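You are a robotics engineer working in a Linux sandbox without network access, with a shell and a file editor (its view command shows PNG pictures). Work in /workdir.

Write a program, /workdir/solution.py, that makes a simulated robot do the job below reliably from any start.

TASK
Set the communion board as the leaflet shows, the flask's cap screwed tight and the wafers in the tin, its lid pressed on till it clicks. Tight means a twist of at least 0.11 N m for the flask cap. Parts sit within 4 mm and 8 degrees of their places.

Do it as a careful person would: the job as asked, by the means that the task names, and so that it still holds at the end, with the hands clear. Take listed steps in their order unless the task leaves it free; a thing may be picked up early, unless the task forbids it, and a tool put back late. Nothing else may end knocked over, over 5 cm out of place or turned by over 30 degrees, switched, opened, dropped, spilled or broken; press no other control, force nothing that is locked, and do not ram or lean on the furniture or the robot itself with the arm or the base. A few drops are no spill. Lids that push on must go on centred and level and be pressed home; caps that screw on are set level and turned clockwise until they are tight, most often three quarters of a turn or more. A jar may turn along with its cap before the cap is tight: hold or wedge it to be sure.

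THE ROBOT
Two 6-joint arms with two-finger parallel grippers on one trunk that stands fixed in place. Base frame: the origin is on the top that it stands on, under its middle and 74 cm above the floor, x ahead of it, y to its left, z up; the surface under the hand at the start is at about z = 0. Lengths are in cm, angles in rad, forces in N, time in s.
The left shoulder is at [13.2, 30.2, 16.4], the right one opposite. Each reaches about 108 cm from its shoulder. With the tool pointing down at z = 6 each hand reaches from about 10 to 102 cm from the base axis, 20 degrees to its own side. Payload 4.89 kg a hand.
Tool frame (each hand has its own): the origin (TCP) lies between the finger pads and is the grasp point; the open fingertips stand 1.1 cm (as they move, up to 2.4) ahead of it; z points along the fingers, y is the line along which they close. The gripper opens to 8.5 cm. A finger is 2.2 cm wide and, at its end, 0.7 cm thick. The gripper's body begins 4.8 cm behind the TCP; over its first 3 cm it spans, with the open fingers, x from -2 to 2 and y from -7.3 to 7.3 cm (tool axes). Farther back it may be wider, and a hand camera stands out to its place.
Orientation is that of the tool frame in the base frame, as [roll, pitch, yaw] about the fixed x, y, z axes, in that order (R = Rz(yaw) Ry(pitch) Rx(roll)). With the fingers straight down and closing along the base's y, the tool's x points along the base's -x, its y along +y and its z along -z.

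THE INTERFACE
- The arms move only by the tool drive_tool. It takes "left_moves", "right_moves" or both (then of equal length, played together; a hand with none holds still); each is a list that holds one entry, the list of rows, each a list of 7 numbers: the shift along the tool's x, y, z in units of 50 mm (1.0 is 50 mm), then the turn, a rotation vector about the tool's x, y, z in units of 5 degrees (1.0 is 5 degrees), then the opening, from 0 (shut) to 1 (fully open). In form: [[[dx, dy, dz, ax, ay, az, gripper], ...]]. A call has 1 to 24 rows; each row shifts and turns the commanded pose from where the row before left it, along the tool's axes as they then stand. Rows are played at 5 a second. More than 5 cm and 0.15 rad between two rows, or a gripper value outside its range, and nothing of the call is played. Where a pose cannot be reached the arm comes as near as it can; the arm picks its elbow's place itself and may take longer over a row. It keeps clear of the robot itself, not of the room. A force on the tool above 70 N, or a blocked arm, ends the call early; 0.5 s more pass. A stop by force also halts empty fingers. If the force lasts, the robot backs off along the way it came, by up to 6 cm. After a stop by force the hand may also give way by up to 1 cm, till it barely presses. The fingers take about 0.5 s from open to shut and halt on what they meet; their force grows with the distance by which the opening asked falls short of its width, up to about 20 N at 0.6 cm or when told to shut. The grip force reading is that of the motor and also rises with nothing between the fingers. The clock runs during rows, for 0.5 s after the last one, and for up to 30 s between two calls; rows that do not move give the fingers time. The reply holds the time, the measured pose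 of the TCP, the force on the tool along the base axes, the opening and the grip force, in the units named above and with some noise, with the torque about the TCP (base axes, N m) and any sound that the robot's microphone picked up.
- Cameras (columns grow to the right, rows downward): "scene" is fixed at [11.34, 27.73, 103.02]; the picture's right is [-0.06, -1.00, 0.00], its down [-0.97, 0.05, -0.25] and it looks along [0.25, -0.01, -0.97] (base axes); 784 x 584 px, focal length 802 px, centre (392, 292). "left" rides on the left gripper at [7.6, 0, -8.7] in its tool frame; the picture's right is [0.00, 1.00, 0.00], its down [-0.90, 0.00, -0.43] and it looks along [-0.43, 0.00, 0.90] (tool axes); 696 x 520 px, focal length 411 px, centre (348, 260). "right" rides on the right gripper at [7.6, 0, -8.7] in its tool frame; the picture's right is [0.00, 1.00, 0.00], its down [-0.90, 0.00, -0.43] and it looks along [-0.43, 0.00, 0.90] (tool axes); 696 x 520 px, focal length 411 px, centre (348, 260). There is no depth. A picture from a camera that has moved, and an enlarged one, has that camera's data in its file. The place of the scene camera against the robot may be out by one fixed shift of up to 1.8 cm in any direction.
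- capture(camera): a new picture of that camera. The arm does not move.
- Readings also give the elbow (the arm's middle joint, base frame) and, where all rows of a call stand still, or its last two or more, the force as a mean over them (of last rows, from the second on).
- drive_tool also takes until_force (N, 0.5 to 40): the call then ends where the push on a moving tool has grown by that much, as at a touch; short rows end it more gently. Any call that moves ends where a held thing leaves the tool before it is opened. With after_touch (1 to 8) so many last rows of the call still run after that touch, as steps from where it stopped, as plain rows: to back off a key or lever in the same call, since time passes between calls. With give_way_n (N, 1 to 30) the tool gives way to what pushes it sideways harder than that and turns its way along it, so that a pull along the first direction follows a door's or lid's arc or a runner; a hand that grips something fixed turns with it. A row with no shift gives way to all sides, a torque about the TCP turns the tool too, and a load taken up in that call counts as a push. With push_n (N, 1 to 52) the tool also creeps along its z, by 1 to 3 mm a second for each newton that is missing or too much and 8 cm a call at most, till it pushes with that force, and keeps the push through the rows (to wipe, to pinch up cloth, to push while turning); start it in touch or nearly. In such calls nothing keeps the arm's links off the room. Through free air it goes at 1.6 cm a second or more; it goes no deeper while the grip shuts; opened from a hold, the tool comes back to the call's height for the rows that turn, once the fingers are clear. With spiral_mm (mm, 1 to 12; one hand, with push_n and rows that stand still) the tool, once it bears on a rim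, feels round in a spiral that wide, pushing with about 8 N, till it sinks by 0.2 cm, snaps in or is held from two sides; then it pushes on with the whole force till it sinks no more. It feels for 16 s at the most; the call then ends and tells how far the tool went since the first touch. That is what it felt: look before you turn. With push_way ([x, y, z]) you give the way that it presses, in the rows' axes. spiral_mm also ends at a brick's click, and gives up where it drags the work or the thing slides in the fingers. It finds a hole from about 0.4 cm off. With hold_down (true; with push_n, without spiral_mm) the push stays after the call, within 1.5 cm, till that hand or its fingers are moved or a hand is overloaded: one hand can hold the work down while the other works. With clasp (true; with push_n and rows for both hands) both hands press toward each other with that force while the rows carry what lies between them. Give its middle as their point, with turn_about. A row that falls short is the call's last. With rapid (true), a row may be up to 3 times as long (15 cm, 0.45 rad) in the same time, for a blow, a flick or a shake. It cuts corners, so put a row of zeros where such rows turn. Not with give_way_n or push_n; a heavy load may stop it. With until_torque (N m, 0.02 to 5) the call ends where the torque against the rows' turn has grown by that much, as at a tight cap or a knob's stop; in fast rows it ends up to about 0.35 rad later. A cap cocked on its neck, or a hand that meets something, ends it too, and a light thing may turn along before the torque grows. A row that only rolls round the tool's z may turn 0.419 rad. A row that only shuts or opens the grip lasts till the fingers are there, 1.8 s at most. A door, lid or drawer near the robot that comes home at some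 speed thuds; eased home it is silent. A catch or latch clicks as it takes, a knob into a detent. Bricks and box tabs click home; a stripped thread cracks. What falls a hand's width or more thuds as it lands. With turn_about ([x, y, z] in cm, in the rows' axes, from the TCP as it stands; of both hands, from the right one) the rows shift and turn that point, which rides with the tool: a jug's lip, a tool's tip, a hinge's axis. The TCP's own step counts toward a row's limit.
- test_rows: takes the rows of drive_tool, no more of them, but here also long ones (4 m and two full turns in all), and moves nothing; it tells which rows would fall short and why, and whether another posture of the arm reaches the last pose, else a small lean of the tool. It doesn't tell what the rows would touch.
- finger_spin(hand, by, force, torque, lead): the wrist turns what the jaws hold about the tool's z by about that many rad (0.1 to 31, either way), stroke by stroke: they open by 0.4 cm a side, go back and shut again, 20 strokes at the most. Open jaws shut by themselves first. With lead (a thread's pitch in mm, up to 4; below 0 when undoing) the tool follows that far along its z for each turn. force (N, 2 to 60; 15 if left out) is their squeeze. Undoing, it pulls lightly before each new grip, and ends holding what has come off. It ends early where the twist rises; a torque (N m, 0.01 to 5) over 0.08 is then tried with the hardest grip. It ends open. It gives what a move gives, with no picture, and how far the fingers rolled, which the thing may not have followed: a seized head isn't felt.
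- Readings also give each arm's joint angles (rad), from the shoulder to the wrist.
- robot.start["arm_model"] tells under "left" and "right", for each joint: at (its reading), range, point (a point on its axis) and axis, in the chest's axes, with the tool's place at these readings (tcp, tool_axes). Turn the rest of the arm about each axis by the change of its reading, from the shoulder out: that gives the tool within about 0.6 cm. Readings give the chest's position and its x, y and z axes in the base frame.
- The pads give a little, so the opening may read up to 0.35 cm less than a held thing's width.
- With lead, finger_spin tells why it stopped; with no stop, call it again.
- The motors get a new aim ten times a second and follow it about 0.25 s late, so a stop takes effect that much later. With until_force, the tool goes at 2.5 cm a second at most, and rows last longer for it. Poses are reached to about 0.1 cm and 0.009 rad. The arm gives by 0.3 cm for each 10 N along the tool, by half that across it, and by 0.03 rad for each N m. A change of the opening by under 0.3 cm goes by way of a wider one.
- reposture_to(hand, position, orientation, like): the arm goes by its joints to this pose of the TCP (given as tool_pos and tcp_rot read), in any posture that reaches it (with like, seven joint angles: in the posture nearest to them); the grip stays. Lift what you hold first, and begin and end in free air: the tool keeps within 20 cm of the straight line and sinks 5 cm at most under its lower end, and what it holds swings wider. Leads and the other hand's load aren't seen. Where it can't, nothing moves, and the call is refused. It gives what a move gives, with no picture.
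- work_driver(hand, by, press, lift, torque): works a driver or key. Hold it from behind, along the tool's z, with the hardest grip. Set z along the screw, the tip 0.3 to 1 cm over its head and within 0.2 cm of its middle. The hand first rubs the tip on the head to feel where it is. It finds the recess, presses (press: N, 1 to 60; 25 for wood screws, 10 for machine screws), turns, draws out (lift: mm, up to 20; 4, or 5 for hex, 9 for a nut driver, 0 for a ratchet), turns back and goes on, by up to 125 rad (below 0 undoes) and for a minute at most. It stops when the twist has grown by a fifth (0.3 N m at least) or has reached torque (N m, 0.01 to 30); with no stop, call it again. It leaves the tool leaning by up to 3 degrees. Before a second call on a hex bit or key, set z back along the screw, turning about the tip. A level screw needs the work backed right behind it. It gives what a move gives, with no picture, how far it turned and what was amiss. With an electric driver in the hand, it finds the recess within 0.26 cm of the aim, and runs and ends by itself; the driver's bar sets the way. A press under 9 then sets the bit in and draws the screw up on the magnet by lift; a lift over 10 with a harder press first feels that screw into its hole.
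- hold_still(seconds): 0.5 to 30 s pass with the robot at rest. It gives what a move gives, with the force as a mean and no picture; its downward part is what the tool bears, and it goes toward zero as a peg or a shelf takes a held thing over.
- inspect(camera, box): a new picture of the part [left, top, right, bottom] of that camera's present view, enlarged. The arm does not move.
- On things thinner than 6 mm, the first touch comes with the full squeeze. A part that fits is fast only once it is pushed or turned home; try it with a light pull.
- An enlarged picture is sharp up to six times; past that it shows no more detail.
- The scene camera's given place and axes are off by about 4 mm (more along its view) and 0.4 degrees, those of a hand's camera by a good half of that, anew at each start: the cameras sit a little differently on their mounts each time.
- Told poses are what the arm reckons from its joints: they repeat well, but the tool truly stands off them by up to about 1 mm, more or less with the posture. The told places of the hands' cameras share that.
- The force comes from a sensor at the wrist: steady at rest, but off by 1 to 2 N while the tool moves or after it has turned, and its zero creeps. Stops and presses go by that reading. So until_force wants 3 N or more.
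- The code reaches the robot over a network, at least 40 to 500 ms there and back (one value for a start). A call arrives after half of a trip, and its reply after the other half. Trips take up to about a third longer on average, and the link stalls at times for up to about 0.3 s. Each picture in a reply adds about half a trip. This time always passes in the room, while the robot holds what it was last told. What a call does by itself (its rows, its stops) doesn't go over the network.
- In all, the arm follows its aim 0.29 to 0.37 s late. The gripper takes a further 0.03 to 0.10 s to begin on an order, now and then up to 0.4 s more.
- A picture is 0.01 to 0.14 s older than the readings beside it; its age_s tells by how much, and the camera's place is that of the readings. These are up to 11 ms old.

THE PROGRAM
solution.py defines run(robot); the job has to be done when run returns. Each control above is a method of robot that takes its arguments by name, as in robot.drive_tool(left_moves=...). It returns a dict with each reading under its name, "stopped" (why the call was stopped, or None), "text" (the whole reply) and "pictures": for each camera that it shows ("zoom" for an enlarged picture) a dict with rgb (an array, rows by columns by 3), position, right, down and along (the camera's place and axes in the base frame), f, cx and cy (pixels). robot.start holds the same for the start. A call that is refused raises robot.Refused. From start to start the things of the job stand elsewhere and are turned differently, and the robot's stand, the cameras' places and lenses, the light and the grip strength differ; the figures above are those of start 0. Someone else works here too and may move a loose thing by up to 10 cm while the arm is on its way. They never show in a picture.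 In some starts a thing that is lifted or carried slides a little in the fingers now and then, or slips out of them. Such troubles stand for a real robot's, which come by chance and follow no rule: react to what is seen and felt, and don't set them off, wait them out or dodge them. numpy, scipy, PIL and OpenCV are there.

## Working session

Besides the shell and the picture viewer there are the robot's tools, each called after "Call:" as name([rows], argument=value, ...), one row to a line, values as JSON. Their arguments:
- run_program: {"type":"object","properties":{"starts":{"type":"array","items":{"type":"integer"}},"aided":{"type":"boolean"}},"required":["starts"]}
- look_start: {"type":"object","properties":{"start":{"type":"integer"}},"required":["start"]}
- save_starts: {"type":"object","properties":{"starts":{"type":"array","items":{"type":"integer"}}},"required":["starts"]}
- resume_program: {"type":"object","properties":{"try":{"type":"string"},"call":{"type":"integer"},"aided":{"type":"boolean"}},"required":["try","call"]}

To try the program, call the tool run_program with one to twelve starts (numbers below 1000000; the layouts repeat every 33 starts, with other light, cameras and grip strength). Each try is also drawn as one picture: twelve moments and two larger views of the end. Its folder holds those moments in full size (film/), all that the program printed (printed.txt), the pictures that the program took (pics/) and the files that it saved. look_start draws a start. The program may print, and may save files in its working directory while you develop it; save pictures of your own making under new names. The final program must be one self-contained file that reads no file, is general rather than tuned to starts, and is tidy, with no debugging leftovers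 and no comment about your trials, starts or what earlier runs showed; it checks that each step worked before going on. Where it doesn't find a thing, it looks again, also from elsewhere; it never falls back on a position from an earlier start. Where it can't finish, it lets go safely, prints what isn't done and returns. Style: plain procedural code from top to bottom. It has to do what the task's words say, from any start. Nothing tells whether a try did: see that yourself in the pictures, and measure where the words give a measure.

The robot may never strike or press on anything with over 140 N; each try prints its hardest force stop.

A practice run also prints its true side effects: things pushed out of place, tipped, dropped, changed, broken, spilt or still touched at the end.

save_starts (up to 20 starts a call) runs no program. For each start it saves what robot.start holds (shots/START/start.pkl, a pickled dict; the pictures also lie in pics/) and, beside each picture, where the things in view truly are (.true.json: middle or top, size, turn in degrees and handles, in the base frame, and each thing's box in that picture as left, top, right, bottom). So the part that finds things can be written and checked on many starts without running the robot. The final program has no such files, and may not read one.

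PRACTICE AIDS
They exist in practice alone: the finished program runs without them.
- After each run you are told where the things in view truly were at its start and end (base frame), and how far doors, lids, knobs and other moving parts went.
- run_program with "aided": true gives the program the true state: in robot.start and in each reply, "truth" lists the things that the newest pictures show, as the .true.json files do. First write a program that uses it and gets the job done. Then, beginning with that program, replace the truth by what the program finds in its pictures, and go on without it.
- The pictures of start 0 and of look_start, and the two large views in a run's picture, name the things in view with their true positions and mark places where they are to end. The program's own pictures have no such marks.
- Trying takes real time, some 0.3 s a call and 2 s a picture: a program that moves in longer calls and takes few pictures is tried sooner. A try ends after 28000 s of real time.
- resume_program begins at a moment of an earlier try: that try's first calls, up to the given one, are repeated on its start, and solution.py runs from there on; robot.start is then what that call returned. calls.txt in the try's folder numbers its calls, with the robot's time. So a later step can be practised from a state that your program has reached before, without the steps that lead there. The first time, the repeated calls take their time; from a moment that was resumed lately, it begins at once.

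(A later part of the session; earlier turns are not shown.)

View /workdir/tmp/g0.png

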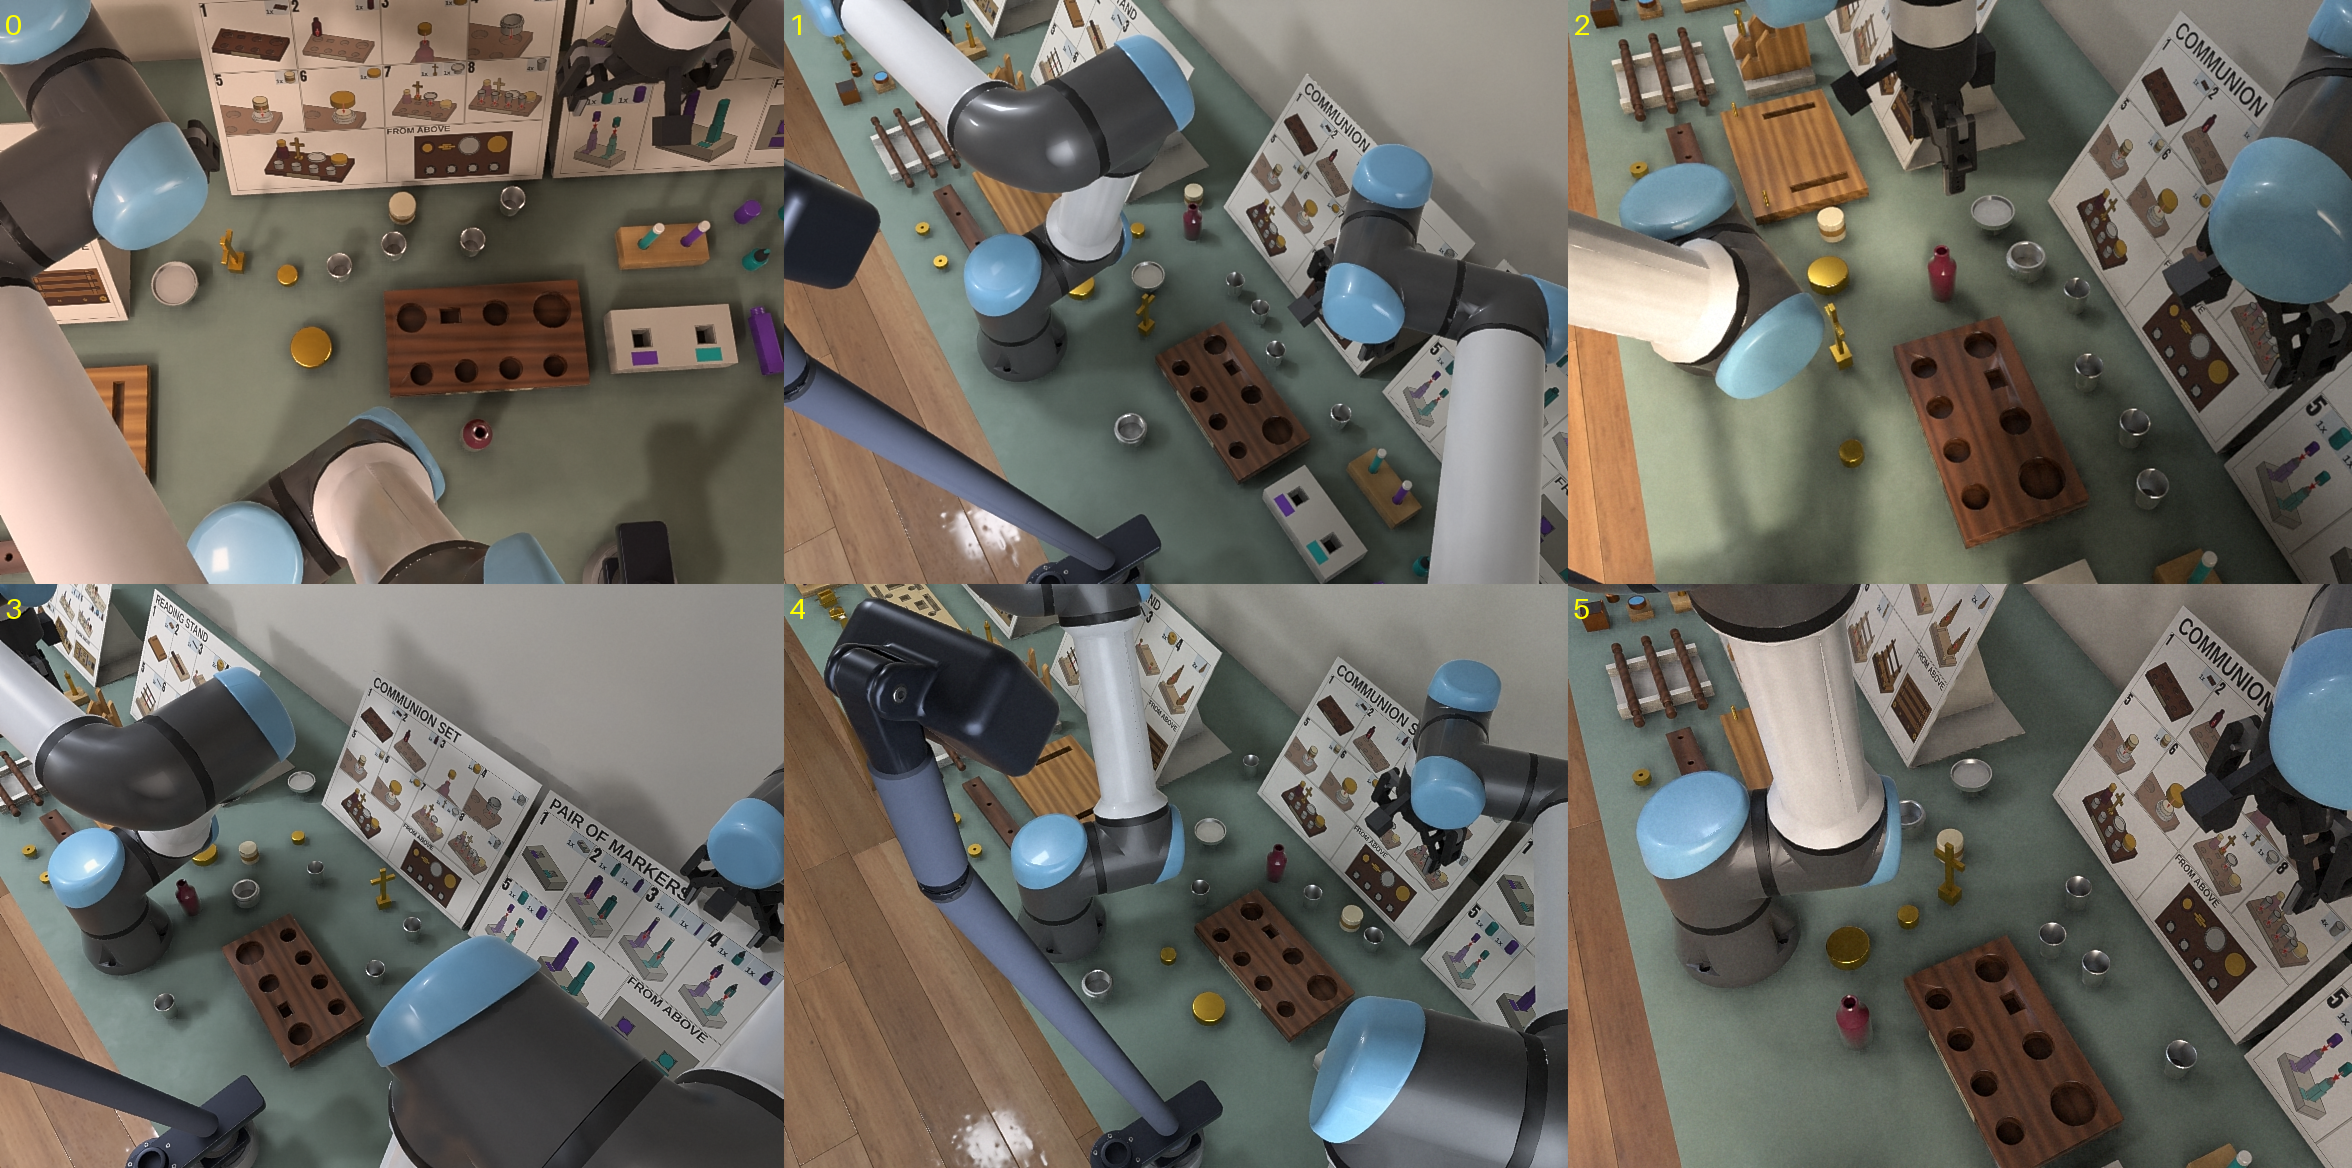

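```bash
cd /workdir; cat > tmp/lay.py <<'E'
import json,pickle,glob
import numpy as np, cv2
col={'communion cup':(160,160,160),'juice flask':(0,0,200),'wafer pack':(120,200,230),'footed plate':(255,200,200),'brass cross':(0,160,0),'flask cap':(0,140,255),'tin lid':(0,220,255),'bread tin':(255,0,0)}
W=np.full((6*330,6*400,3),255,np.uint8)
allt={}
for s in range(33):
    th={}
    for c in ('scene','left','right'):
        for t in json.load(open(f'shots/{s}/pics/000_{c}.true.json'))['things']:
            th[(t['name'],tuple(t['centre']))]=t
    allt[s]=list(th.values())
    im=np.full((330,400,3),255,np.uint8)
    P=lambda x,y:(int(300-y*4),int(290-x*4))
    cv2.circle(im,P(6,42),30,(80,80,80),2)
    n=0
    for t in th.values():
        x,y,_=t['centre']
        if t['name'] in col and t['name']!='brass cross':
            cv2.circle(im,P(x,y),int(t['size'][0]*2),col[t['name']],-1); n+=1
        else:
            n+=t['name']=='brass cross'
            a=np.radians(t['yaw']);u=np.array([np.cos(a),np.sin(a)])*t['size'][0]/2;v=np.array([-np.sin(a),np.cos(a)])*t['size'][1]/2
            cv2.polylines(im,[np.array([P(*(np.array([x,y])+i*u+j*v)) for i,j in((1,1),(1,-1),(-1,-1),(-1,1))])],True,col.get(t['name'],(0,0,0)),2 if t['name'] in col else 1)
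            if 'board' in t['name']: cv2.putText(im,str(t['yaw']),P(x,y+5),0,.5,(0,0,0)); b=t
    print(s,n,b['centre'],b['yaw'],b['size'],set((t['name'],tuple(t['size']),t['tilt']) for t in th.values() if t['name'] in col)-set((t['name'],tuple(t['size']),t['tilt']) for t in allt[0]) , [(t['name'],t['centre']) for t in th.values() if 'leaflet' in t['name']])
    cv2.putText(im,f'{s} n={n}',(5,320),0,.6,(0,0,0)); cv2.rectangle(im,(0,0),(399,329),(0,0,0))
    W[330*(s//6):330*(s//6+1),400*(s%6):400*(s%6+1)]=im
cv2.imwrite('tmp/lay.png',W)
pickle.dump(allt,open('tmp/allt.pkl','wb'))
E
python3 tmp/lay.py
```

```text
0 10 [30.6, 14.3, 1.2] -90.0 [25.0, 13.5, 2.4] set() [('marker leaflet', [61.9, -18.0, 13.3]), ('communion leaflet', [61.9, 25.5, 13.3])]
1 11 [30.0, 14.5, 1.2] -90.0 [25.0, 13.5, 2.4] {('bread tin', (5.1, 5.1, 3.0), 0)} []
2 11 [30.2, 17.0, 1.2] -92.0 [25.0, 13.5, 2.4] {('bread tin', (5.1, 5.1, 3.0), 0)} [('communion leaflet', [61.9, 25.5, 13.3])]
3 11 [22.1, 14.9, 1.2] 83.0 [25.0, 13.5, 2.4] {('bread tin', (5.1, 5.1, 3.0), 0)} [('marker leaflet', [62.1, -18.0, 13.3])]
4 10 [31.0, 16.0, 1.2] -88.0 [25.0, 13.5, 2.4] {('bread tin', (5.1, 5.1, 3.0), 0)} [('communion leaflet', [62.0, 27.0, 13.3]), ('bible stand leaflet', [45.4, 81.0, 13.3])]
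5 11 [28.8, 14.3, 1.2] -88.0 [25.0, 13.5, 2.4] {('bread tin', (5.1, 5.1, 3.0), 0)} [('bible stand leaflet', [45.4, 81.0, 13.3])]
6 11 [30.0, 19.5, 1.2] -90.0 [25.0, 13.5, 2.4] {('bread tin', (5.1, 5.1, 3.0), 0)} [('communion leaflet', [61.9, 30.5, 13.3])]
7 11 [25.5, 18.7, 1.2] -91.0 [25.0, 13.5, 2.4] {('bread tin', (5.1, 5.1, 3.0), 0)} [('communion leaflet', [56.9, 30.5, 13.3])]
8 9 [21.6, 20.0, 1.2] 1.0 [25.0, 13.5, 2.4] {('bread tin', (5.1, 5.1, 3.0), 0)} [('marker leaflet', [61.9, -13.0, 13.3]), ('bible stand leaflet', [45.4, 86.0, 13.3])]
9 10 [21.9, 13.9, 1.2] 17.0 [25.0, 13.5, 2.4] {('bread tin', (5.1, 5.1, 3.0), 0)} [('marker leaflet', [61.9, -18.0, 13.3])]
10 10 [25.4, 11.0, 1.2] -90.0 [25.0, 13.5, 2.4] {('bread tin', (5.1, 5.1, 3.0), 0)} [('bible stand leaflet', [40.4, 76.0, 13.3]), ('communion leaflet', [56.9, 20.5, 13.3]), ('marker leaflet', [56.9, -23.0, 13.3])]
11 11 [24.1, 8.1, 1.2] 175.0 [25.0, 13.5, 2.4] {('bread tin', (5.1, 5.1, 3.0), 0)} [('marker leaflet', [62.1, -18.0, 13.3])]
12 11 [19.5, 9.7, 1.2] 113.0 [25.0, 13.5, 2.4] {('bread tin', (5.1, 5.1, 3.0), 0)} [('marker leaflet', [56.9, -23.0, 13.3]), ('bible stand leaflet', [40.4, 76.0, 13.3])]
13 9 [20.0, 18.3, 1.2] 71.0 [25.0, 13.5, 2.4] {('bread tin', (5.1, 5.1, 3.0), 0)} [('marker leaflet', [62.1, -18.0, 13.3]), ('communion leaflet', [61.9, 25.5, 13.3]), ('bible stand leaflet', [45.4, 81.0, 13.3])]
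14 11 [20.4, 10.8, 1.2] 174.0 [25.0, 13.5, 2.4] {('bread tin', (5.1, 5.1, 3.0), 0)} [('bible stand leaflet', [45.4, 81.0, 13.3])]
15 11 [19.7, 11.0, 1.2] 13.0 [25.0, 13.5, 2.4] {('bread tin', (5.1, 5.1, 3.0), 0)} [('communion leaflet', [61.9, 20.5, 13.3])]
16 10 [16.4, 17.6, 1.2] -95.0 [25.0, 13.5, 2.4] set() [('communion leaflet', [61.9, 25.5, 13.3]), ('marker leaflet', [61.9, -18.0, 13.3])]
17 11 [24.2, 17.2, 1.2] -105.0 [25.0, 13.5, 2.4] {('bread tin', (5.1, 5.1, 3.0), 0)} [('bible stand leaflet', [45.4, 81.0, 13.3])]
18 11 [26.2, 13.6, 1.2] 83.0 [25.0, 13.5, 2.4] {('bread tin', (5.1, 5.1, 3.0), 0)} []
19 11 [24.9, 10.1, 1.2] 153.0 [25.0, 13.5, 2.4] {('bread tin', (5.1, 5.1, 3.0), 0)} [('communion leaflet', [61.9, 20.5, 13.3]), ('marker leaflet', [61.9, -23.0, 13.3])]
20 11 [30.0, 14.5, 1.2] -90.0 [25.0, 13.5, 2.4] {('bread tin', (5.1, 5.1, 3.0), 0)} [('communion leaflet', [61.9, 25.5, 13.3]), ('marker leaflet', [61.9, -18.0, 13.3])]
21 11 [26.3, 16.8, 1.2] -96.0 [25.0, 13.5, 2.4] {('bread tin', (5.1, 5.1, 3.0), 0)} [('marker leaflet', [61.9, -18.0, 13.3])]
22 10 [31.5, 15.0, 1.2] -89.0 [25.0, 13.5, 2.4] {('bread tin', (5.1, 5.1, 3.0), 0)} [('communion leaflet', [61.9, 25.5, 13.3]), ('bible stand leaflet', [45.4, 81.0, 13.3])]
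23 8 [30.2, 15.0, 1.2] -87.0 [25.0, 13.5, 2.4] {('bread tin', (5.1, 5.1, 3.0), 0)} [('bible stand leaflet', [45.3, 81.0, 13.3]), ('communion leaflet', [61.9, 25.5, 13.3])]
24 10 [32.6, 14.7, 1.2] -87.0 [25.0, 13.5, 2.4] {('bread tin', (5.1, 5.1, 3.0), 0)} [('bible stand leaflet', [45.4, 81.0, 13.3])]
25 10 [31.8, 11.7, 1.2] -88.0 [25.0, 13.5, 2.4] {('bread tin', (5.1, 5.1, 3.0), 0)} [('communion leaflet', [61.9, 20.5, 13.3]), ('marker leaflet', [61.9, -23.0, 13.3])]
26 11 [17.9, 13.2, 1.2] 1.0 [25.0, 13.5, 2.4] {('bread tin', (5.1, 5.1, 3.0), 0)} [('bible stand leaflet', [45.4, 81.0, 13.3])]
27 10 [30.0, 14.5, 1.2] -90.0 [25.0, 13.5, 2.4] {('bread tin', (5.1, 5.1, 3.0), 0)} [('marker leaflet', [61.9, -18.0, 13.3])]
28 10 [24.7, 8.2, 1.2] 176.0 [25.0, 13.5, 2.4] {('bread tin', (5.1, 5.1, 3.0), 0)} [('marker leaflet', [61.9, -18.0, 13.3]), ('communion leaflet', [61.9, 25.5, 13.3])]
29 10 [22.3, 11.3, 1.2] -84.0 [25.0, 13.5, 2.4] set() [('communion leaflet', [56.9, 20.5, 13.3]), ('marker leaflet', [56.9, -23.0, 13.3])]
30 11 [23.4, 12.2, 1.2] -178.0 [25.0, 13.5, 2.4] {('bread tin', (5.1, 5.1, 3.0), 0)} []
31 11 [18.7, 19.9, 1.2] -8.0 [25.0, 13.5, 2.4] {('bread tin', (5.1, 5.1, 3.0), 0)} [('bible stand leaflet', [45.4, 76.0, 13.3])]
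32 10 [31.7, 13.3, 1.2] -95.0 [25.0, 13.5, 2.4] {('bread tin', (5.1, 5.1, 3.0), 0)} [('bible stand leaflet', [45.4, 81.0, 13.3])]
```

View /workdir/tmp/lay.png

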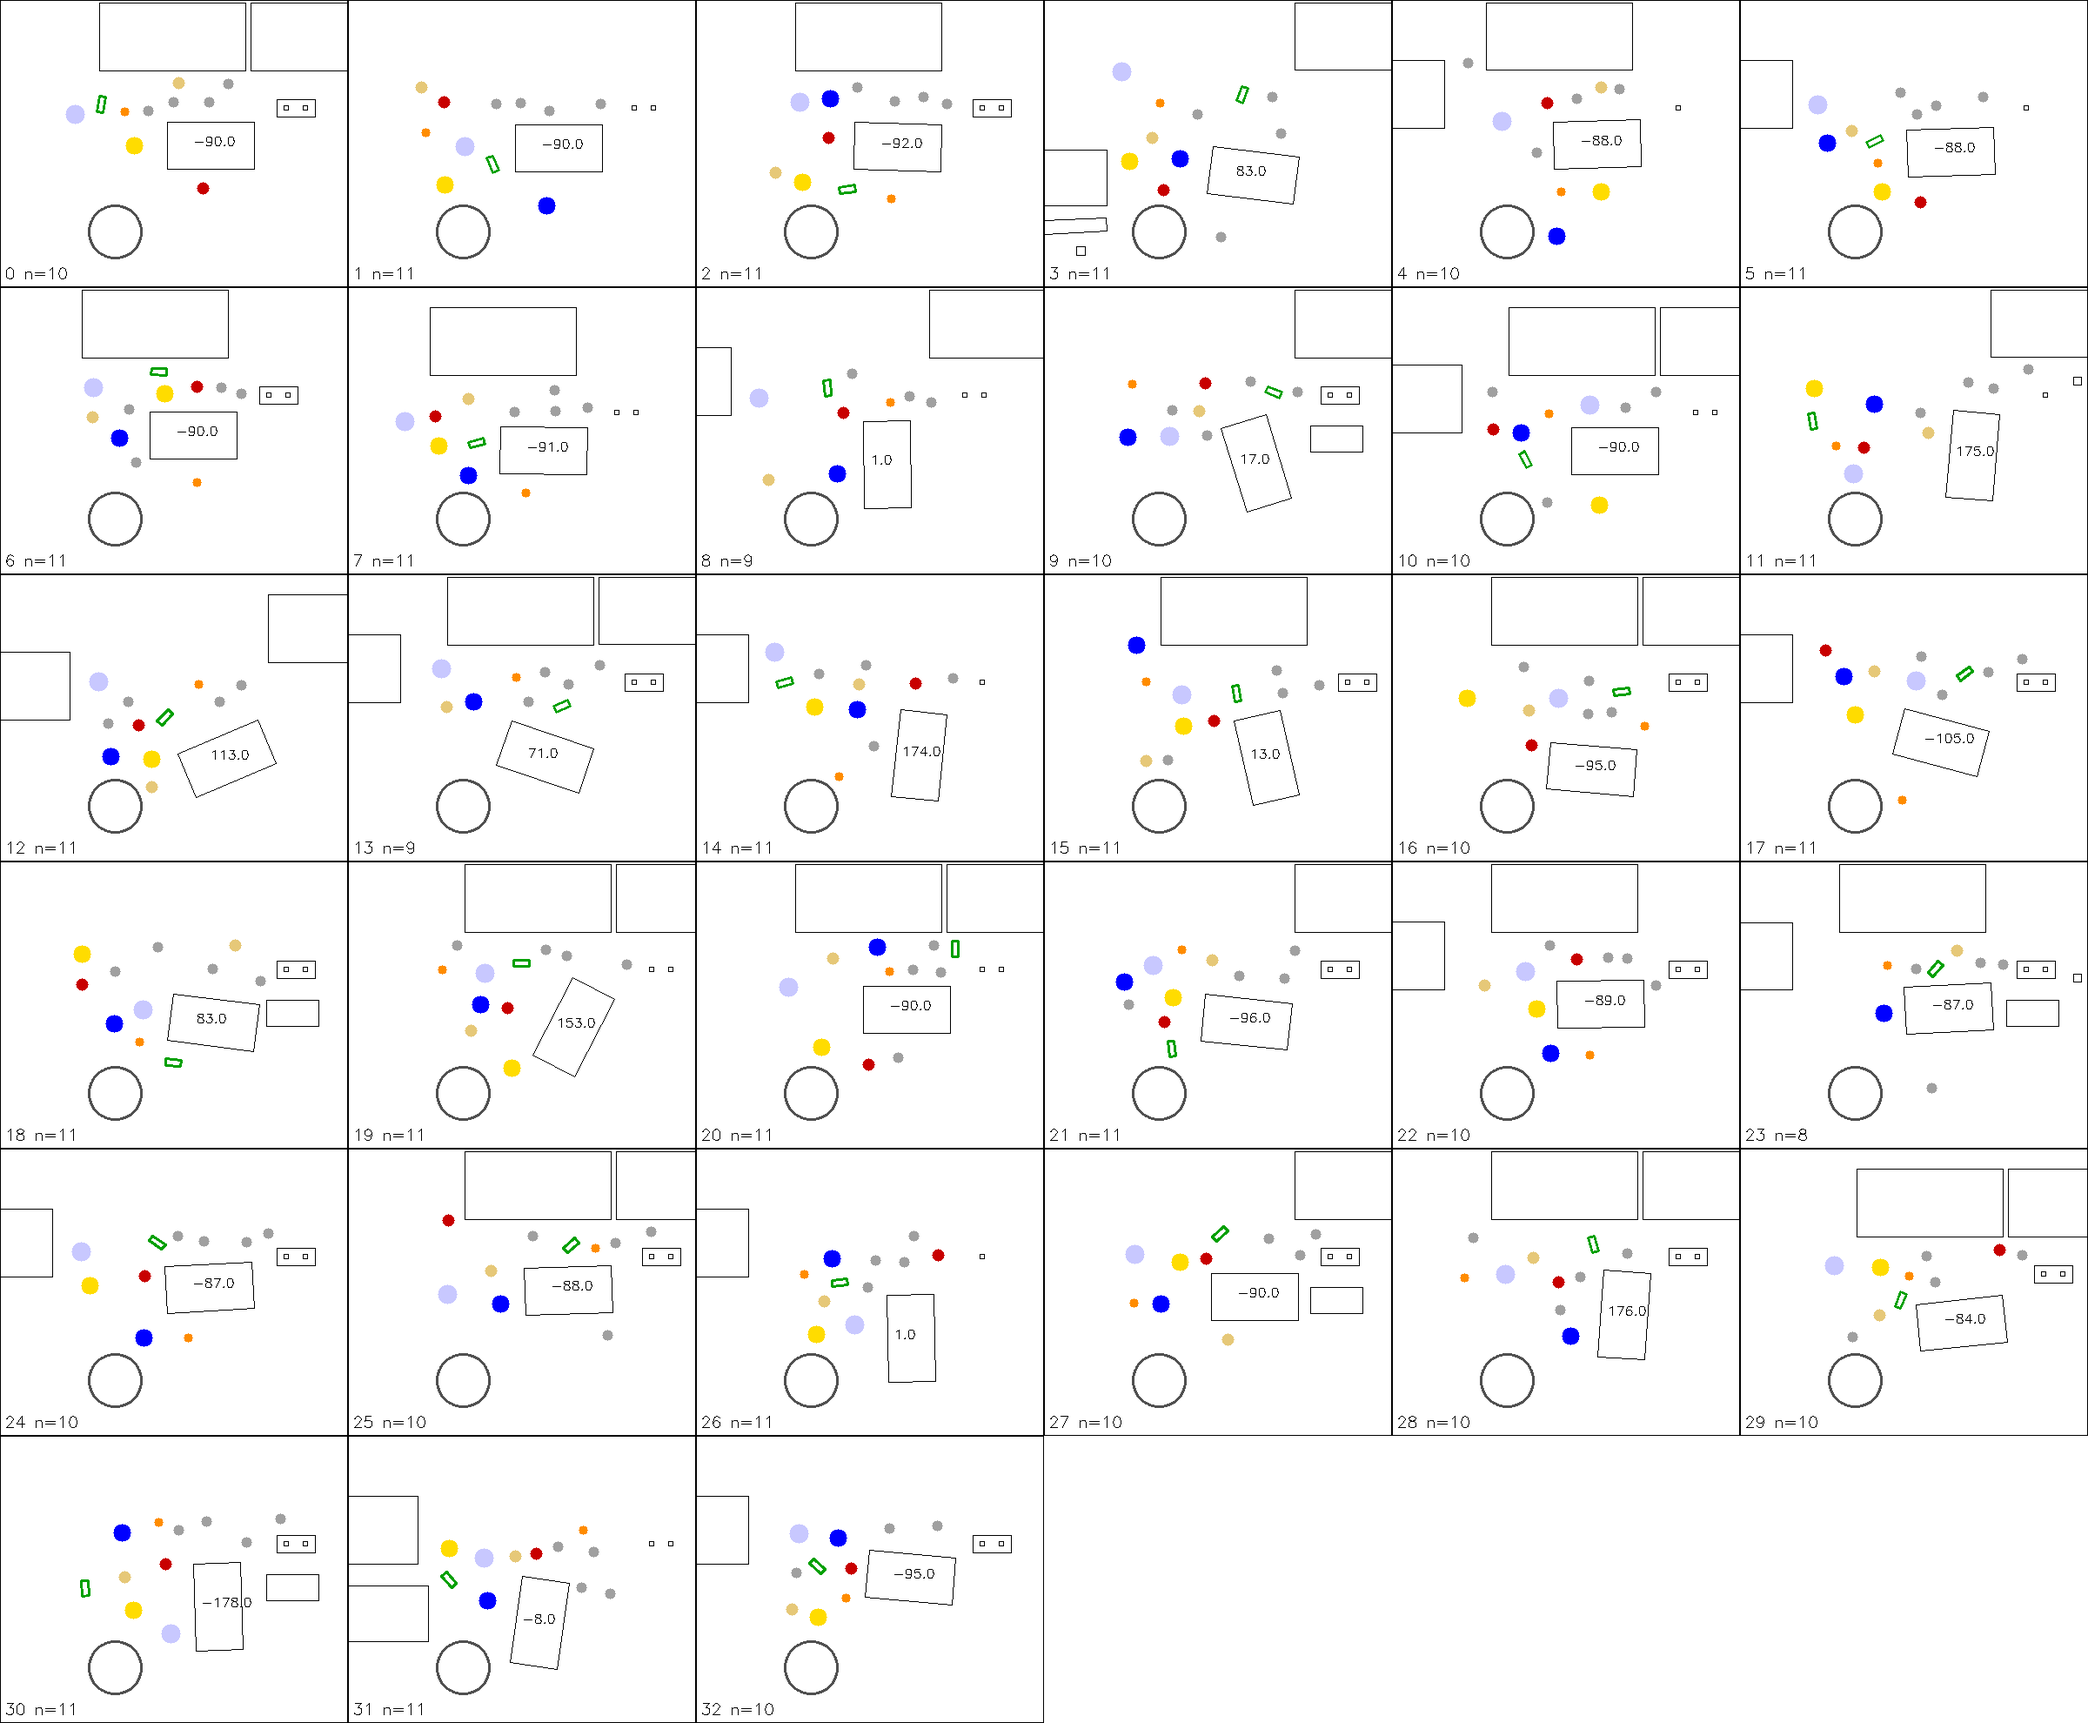

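```bash
cd /workdir; pip list 2>/dev/null | head -50; cat > solution.py <<'E'
import numpy as np, pickle, time
from scipy.spatial.transform import Rotation as Rot
def pose(r,h):
    return np.array(r[h+'_tool_pos'],float), Rot.from_euler('xyz',r[h+'_tcp_rot']).as_matrix()
def down(yaw,tilt=0):
    return Rot.from_euler('z',yaw).as_matrix()@np.diag([-1.,1,-1])@Rot.from_euler('y',tilt).as_matrix()
S={}
def move(robot,h,p,R,g=1.0,**kw):
    p0,R0=pose(S['r'],h); p=np.array(p,float)
    rv=Rot.from_matrix(R0.T@R).as_rotvec()
    n=int(max(1,np.ceil(np.linalg.norm(p-p0)/4.5),np.ceil(np.linalg.norm(rv)/0.14)))
    rows=[];Rc=R0
    for i in range(n):
        rows.append(list(Rc.T@(p-p0)/n/5)+list(np.degrees(rv/n)/5)+[g]); Rc=Rc@Rot.from_rotvec(rv/n).as_matrix()
    for i in range(0,n,24):
        t=time.time()
        r=robot.drive_tool(**{h+'_moves':[[[float(a) for a in x] for x in rows[i:i+24]]]},**kw); S['r']=r
    print(h,p,'->',r[h+'_tool_pos'],r[h+'_tcp_rot'],r['stopped'],list(r['pictures']),r['time_s'],n,time.time()-t)
    return r
def run(robot):
    S['r']=robot.start
    print([a for a in dir(robot) if not a.startswith('_')])
    print(robot.start.keys())
    r=move(robot,'right',[35,-15,30],down(0))
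    print(r['text']); print(r.keys())
    move(robot,'left',[42,25.5,32],down(0,-0.35))
    r=robot.capture(camera='left'); print(r['text'],r.keys())
    for b in ([100,60,348,246],[348,60,596,246],[60,200,348,416],[348,200,636,416]):
        r=robot.inspect(camera='left',box=b)
    print(r['text'],{k:(v if k!='rgb' else v.shape) for k,v in r['pictures']['zoom'].items()})
    move(robot,'left',[34,14.3,16],down(0,0.445))
    robot.capture(camera='left')
    for b in ([130,140,370,380],[330,140,570,380]):
        r=robot.inspect(camera='left',box=b)
    move(robot,'left',[30,14.3,13],down(0))
    robot.capture(camera='left')
    move(robot,'left',[36,30,13],down(-1.2))
    robot.capture(camera='left')
    move(robot,'left',[38,36,13],down(-1.4,-0.3))
    robot.capture(camera='left')
    robot.inspect(camera='left',box=[174,60,522,320])
    move(robot,'left',[32,16,14],down(-1.4))
    move(robot,'left',[30,16,12],down(-3.1,-0.3))
    robot.capture(camera='left')
    robot.inspect(camera='left',box=[174,60,522,320])
    move(robot,'left',[40,30,25],down(-2))
    move(robot,'left',[36,45,25],down(-3.1))
    robot.capture(camera='left')
    robot.capture(camera='scene')
    r=robot.test_rows(left_moves=[[[0,0,4,0,0,0,1],[3,0,0,0,0,0,1],[1,0,0,0,0,0,1]]])
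    print(r)
E
```

```text
(no output)
```

Call:
run_program(starts=[0], aided=true)

```text
start 0: the program ran to its end; ended at 29 s after 27 calls; force stops 0; side effects: none; picture: runs/003_start0/film.png
truly, at the start (base frame, cm): communion board middle [30.6, 14.3, 1.2], turned -90.0 degrees; communion cup middle [40.6, 32.3, 1.9], turned 28.0 degrees; communion cup middle [43.1, 15.0, 1.9], turned 11.0 degrees; communion cup middle [43.1, 25.2, 1.9], turned 177.0 degrees; communion cup middle [48.5, 9.3, 1.9], turned -108.0 degrees; juice flask middle [18.3, 16.6, 3.9], turned 123.0 degrees; wafer pack middle [48.6, 23.7, 1.7], turned 170.0 degrees; footed plate middle [39.6, 53.4, 1.7], turned 134.0 degrees; brass cross middle [42.5, 45.8, 5.3], turned 171.0 degrees; flask cap middle [40.4, 39.2, 0.8], turned -156.0 degrees; tin lid middle [30.7, 36.4, 0.9], turned 15.0 degrees; ink cartridge middle [41.5, -7.2, 5.0], turned -90.0 degrees; ink cartridge middle [41.5, -12.8, 5.0], turned -90.0 degrees; cartridge block middle [41.5, -10.0, 1.4], turned -90.0 degrees; marker leaflet middle [61.9, -18.0, 13.3], turned -90.0 degrees; communion leaflet middle [61.9, 25.5, 13.3], turned -90.0 degrees
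truly, at the end (base frame, cm): communion board middle [30.6, 14.3, 1.2], turned -90.0 degrees; communion cup middle [40.6, 32.3, 1.9], turned 28.0 degrees; communion cup middle [43.1, 15.0, 1.9], turned 11.0 degrees; communion cup middle [43.1, 25.2, 1.9], turned 177.0 degrees; communion cup middle [48.5, 9.3, 1.9], turned -108.0 degrees; juice flask middle [18.3, 16.6, 3.9], turned 123.0 degrees; bread tin middle [10.0, 24.3, 1.5], turned 25.0 degrees; wafer pack middle [48.6, 23.7, 1.7], turned 170.0 degrees; footed plate middle [39.6, 53.4, 1.7], turned 134.0 degrees; brass cross middle [42.5, 45.8, 5.3], turned 171.0 degrees; flask cap middle [40.4, 39.2, 0.8], turned -156.0 degrees; tin lid middle [30.7, 36.4, 0.9], turned 15.0 degrees; ink cartridge middle [41.5, -12.8, 5.0], turned -90.0 degrees; ink cartridge middle [41.5, -7.2, 5.0], turned -90.0 degrees; marker tip middle [39.0, -22.0, 2.8], turned 90.0 degrees; filling stand middle [29.0, -9.0, 1.9], turned -90.0 degrees
47991943
{'stopped': None, 'text': 'left hand would fall short: row 2, 3 (row 2: joint 6 at its end (1 is at the shoulder); short by 6.0 cm and 0.017 rad; another posture of the arm reaches the last pose)', 'left hand would fall short': 'row 2, 3 (row 2: joint 6 at its end (1 is at the shoulder); short by 6.0 cm and 0.017 rad; another posture of the arm reaches the last pose)', 'truth': [{'name': 'communion board', 'centre': [30.6, 14.3, 1.2], 'size': [25.0, 13.5, 2.4], 'yaw': -90.0, 'tilt': 0, 'foot_top_z': [0.0, 2.4]}, {'name': 'communion cup', 'centre': [40.6, 32.3, 1.9], 'size': [3.2, 3.1, 3.8], 'yaw': 28.0, 'tilt': 0, 'foot_top_z': [0.0, 3.8]}, {'name': 'communion cup', 'centre': [43.1, 15.0, 1.9], 'size': [3.2, 3.1, 3.8], 'yaw': 11.0, 'tilt': 0, 'foot_top_z': [0.0, 3.8]}, {'name': 'communion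 cup', 'centre': [43.1, 25.2, 1.9], 'size': [3.2, 3.1, 3.8], 'yaw': 177.0, 'tilt': 0, 'foot_top_z': [0.0, 3.8]}, {'name': 'communion cup', 'centre': [48.5, 9.3, 1.9], 'size': [3.2, 3.1, 3.8], 'yaw': -108.0, 'tilt': 0, 'foot_top_z': [0.0, 3.8]}, {'name': 'juice flask', 'centre': [18.3, 16.6, 3.9], 'size': [3.6, 3.6, 7.8], 'yaw': 123.0, 'tilt': 0, 'foot_top_z': [0.0, 7.8]}, {'name': 'bread tin', 'centre': [10.0, 24.3, 1.5], 'size': [5.1, 5.1, 3.0], 'yaw': 25.0, 'tilt': 0, 'foot_top_z': [0.0, 3.0]}, {'name': 'wafer pack', 'centre': [48.6, 23.7, 1.7], 'size': [3.5, 3.5, 3.3], 'yaw': 170.0, 'tilt': 0, 'foot_top_z': [0.0, 3.3]}, {'name': 'footed plate', 'centre': [39.6, 53.4, 1.7], 'size': [5.8, 5.8, 3.3], 'yaw': 134.0, 'tilt': 0, 'foot_top_z': [0.0, 3.3]}, {'name': 'brass cross', 'centre': [42.5, 45.8, 5.3], 'size': [4.4, 1.8, 10.5], 'yaw': 171.0, 'tilt': 0, 'foot_top_z': [0.0, 10.5]}, {'name': 'flask cap', 'centre': [40.4, 39.2, 0.8], 'size': [2.7, 2.7, 1.6], 'yaw': -156.0, 'tilt': 0, 'foot_top_z': [0.0, 1.6]}, {'name': 'tin lid', 'centre': [30.7, 36.4, 0.9], 'size': [5.3, 5.3, 1.8], 'yaw': 15.0, 'tilt': 0, 'foot_top_z': [0.0, 1.8]}, {'name': 'ink cartridge', 'centre': [41.5, -12.8, 5.0], 'size': [1.2, 1.2, 8.8], 'yaw': -90.0, 'tilt': 0, 'foot_top_z': [0.6, 9.4]}, {'name': 'ink cartridge', 'centre': [41.5, -7.2, 5.0], 'size': [1.2, 1.2, 8.8], 'yaw': -90.0, 'tilt': 0, 'foot_top_z': [0.6, 9.4]}, {'name': 'marker tip', 'centre': [39.0, -22.0, 2.8], 'size': [2.4, 2.4, 5.5], 'yaw': 90.0, 'tilt': 0, 'foot_top_z': [0.0, 5.5]}, {'name': 'filling stand', 'centre': [29.0, -9.0, 1.9], 'size': [15.0, 7.5, 3.8], 'yaw': -90.0, 'tilt': 0, 'foot_top_z': [0.0, 3.8]}], 'pictures': {}}
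```

View /workdir/runs/003_start0/film.png

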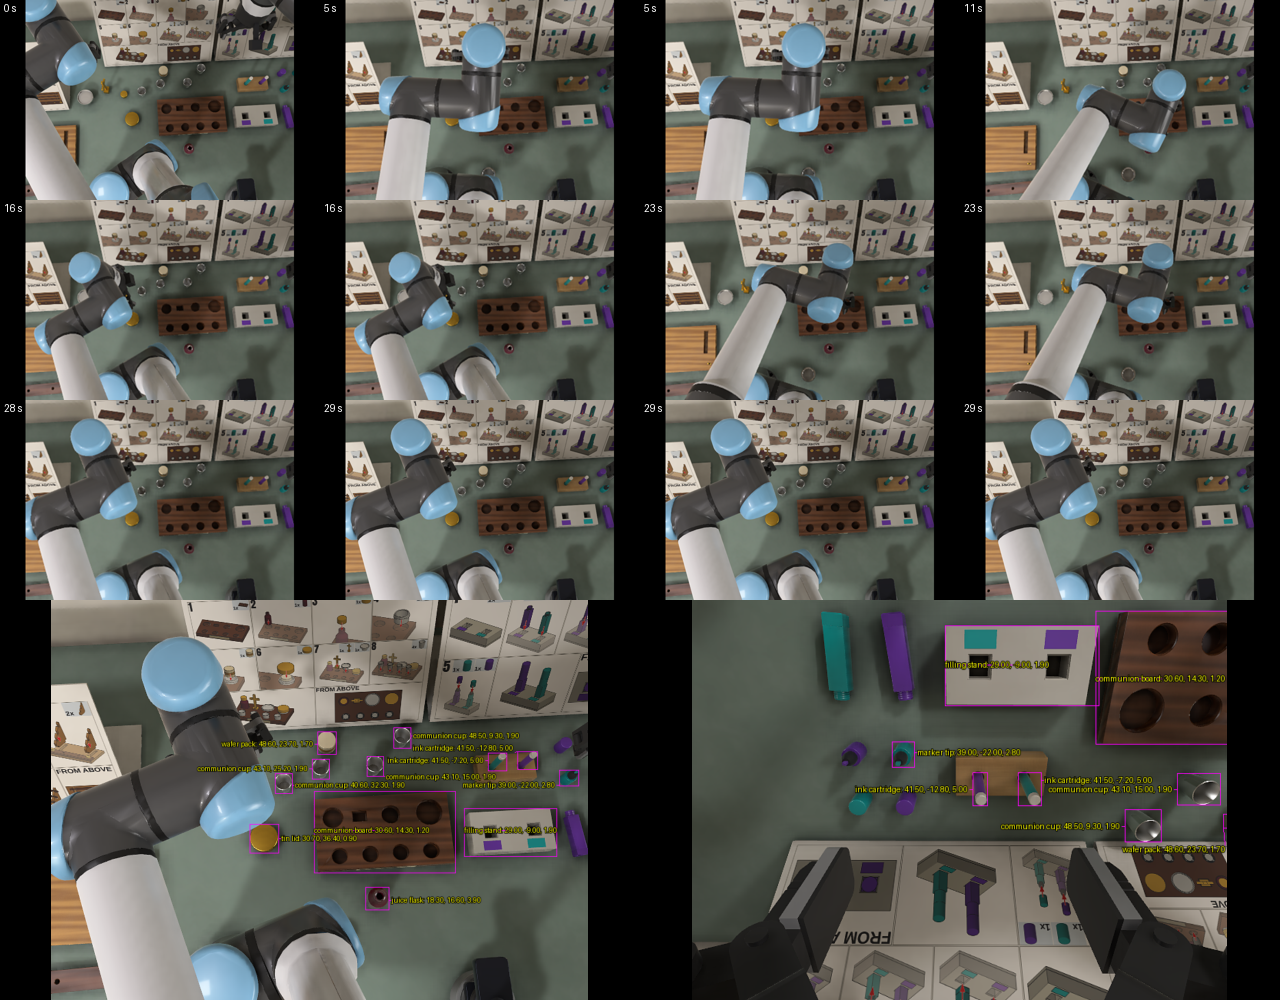

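```bash
cd /workdir; cat > tmp/mont.py <<'E'
import sys
from PIL import Image,ImageDraw
# mont.py out cols scale rot files...
out,cols,sc,rot=sys.argv[1],int(sys.argv[2]),float(sys.argv[3]),int(sys.argv[4]); fs=sys.argv[5:]
ims=[Image.open(f).convert('RGB').rotate(rot) for f in fs]
w,h=int(696*sc),int(520*sc)
W=Image.new('RGB',(w*cols,h*((len(ims)+cols-1)//cols)))
for i,(im,f) in enumerate(zip(ims,fs)):
    k=min(w/im.width,h/im.height); im=im.resize((int(im.width*k),int(im.height*k)),Image.LANCZOS); ImageDraw.Draw(im).text((2,2),f.split('/')[-1][:-4],fill=(255,255,0))
    W.paste(im,(w*(i%cols),h*(i//cols)))
W.save(out)
E
P=runs/003_start0/pics; python3 tmp/mont.py tmp/a.png 2 1 180 $P/008_zoom.png $P/007_zoom.png $P/005_zoom.png $P/004_zoom.png;  python3 tmp/mont.py tmp/b.png 3 1 0 $P/010_left.png $P/011_zoom.png $P/012_zoom.png $P/015_left.png $P/017_left.png $P/020_left.png $P/021_zoom.png $P/025_left.png $P/026_zoom.png
```

```text
(no output)
```

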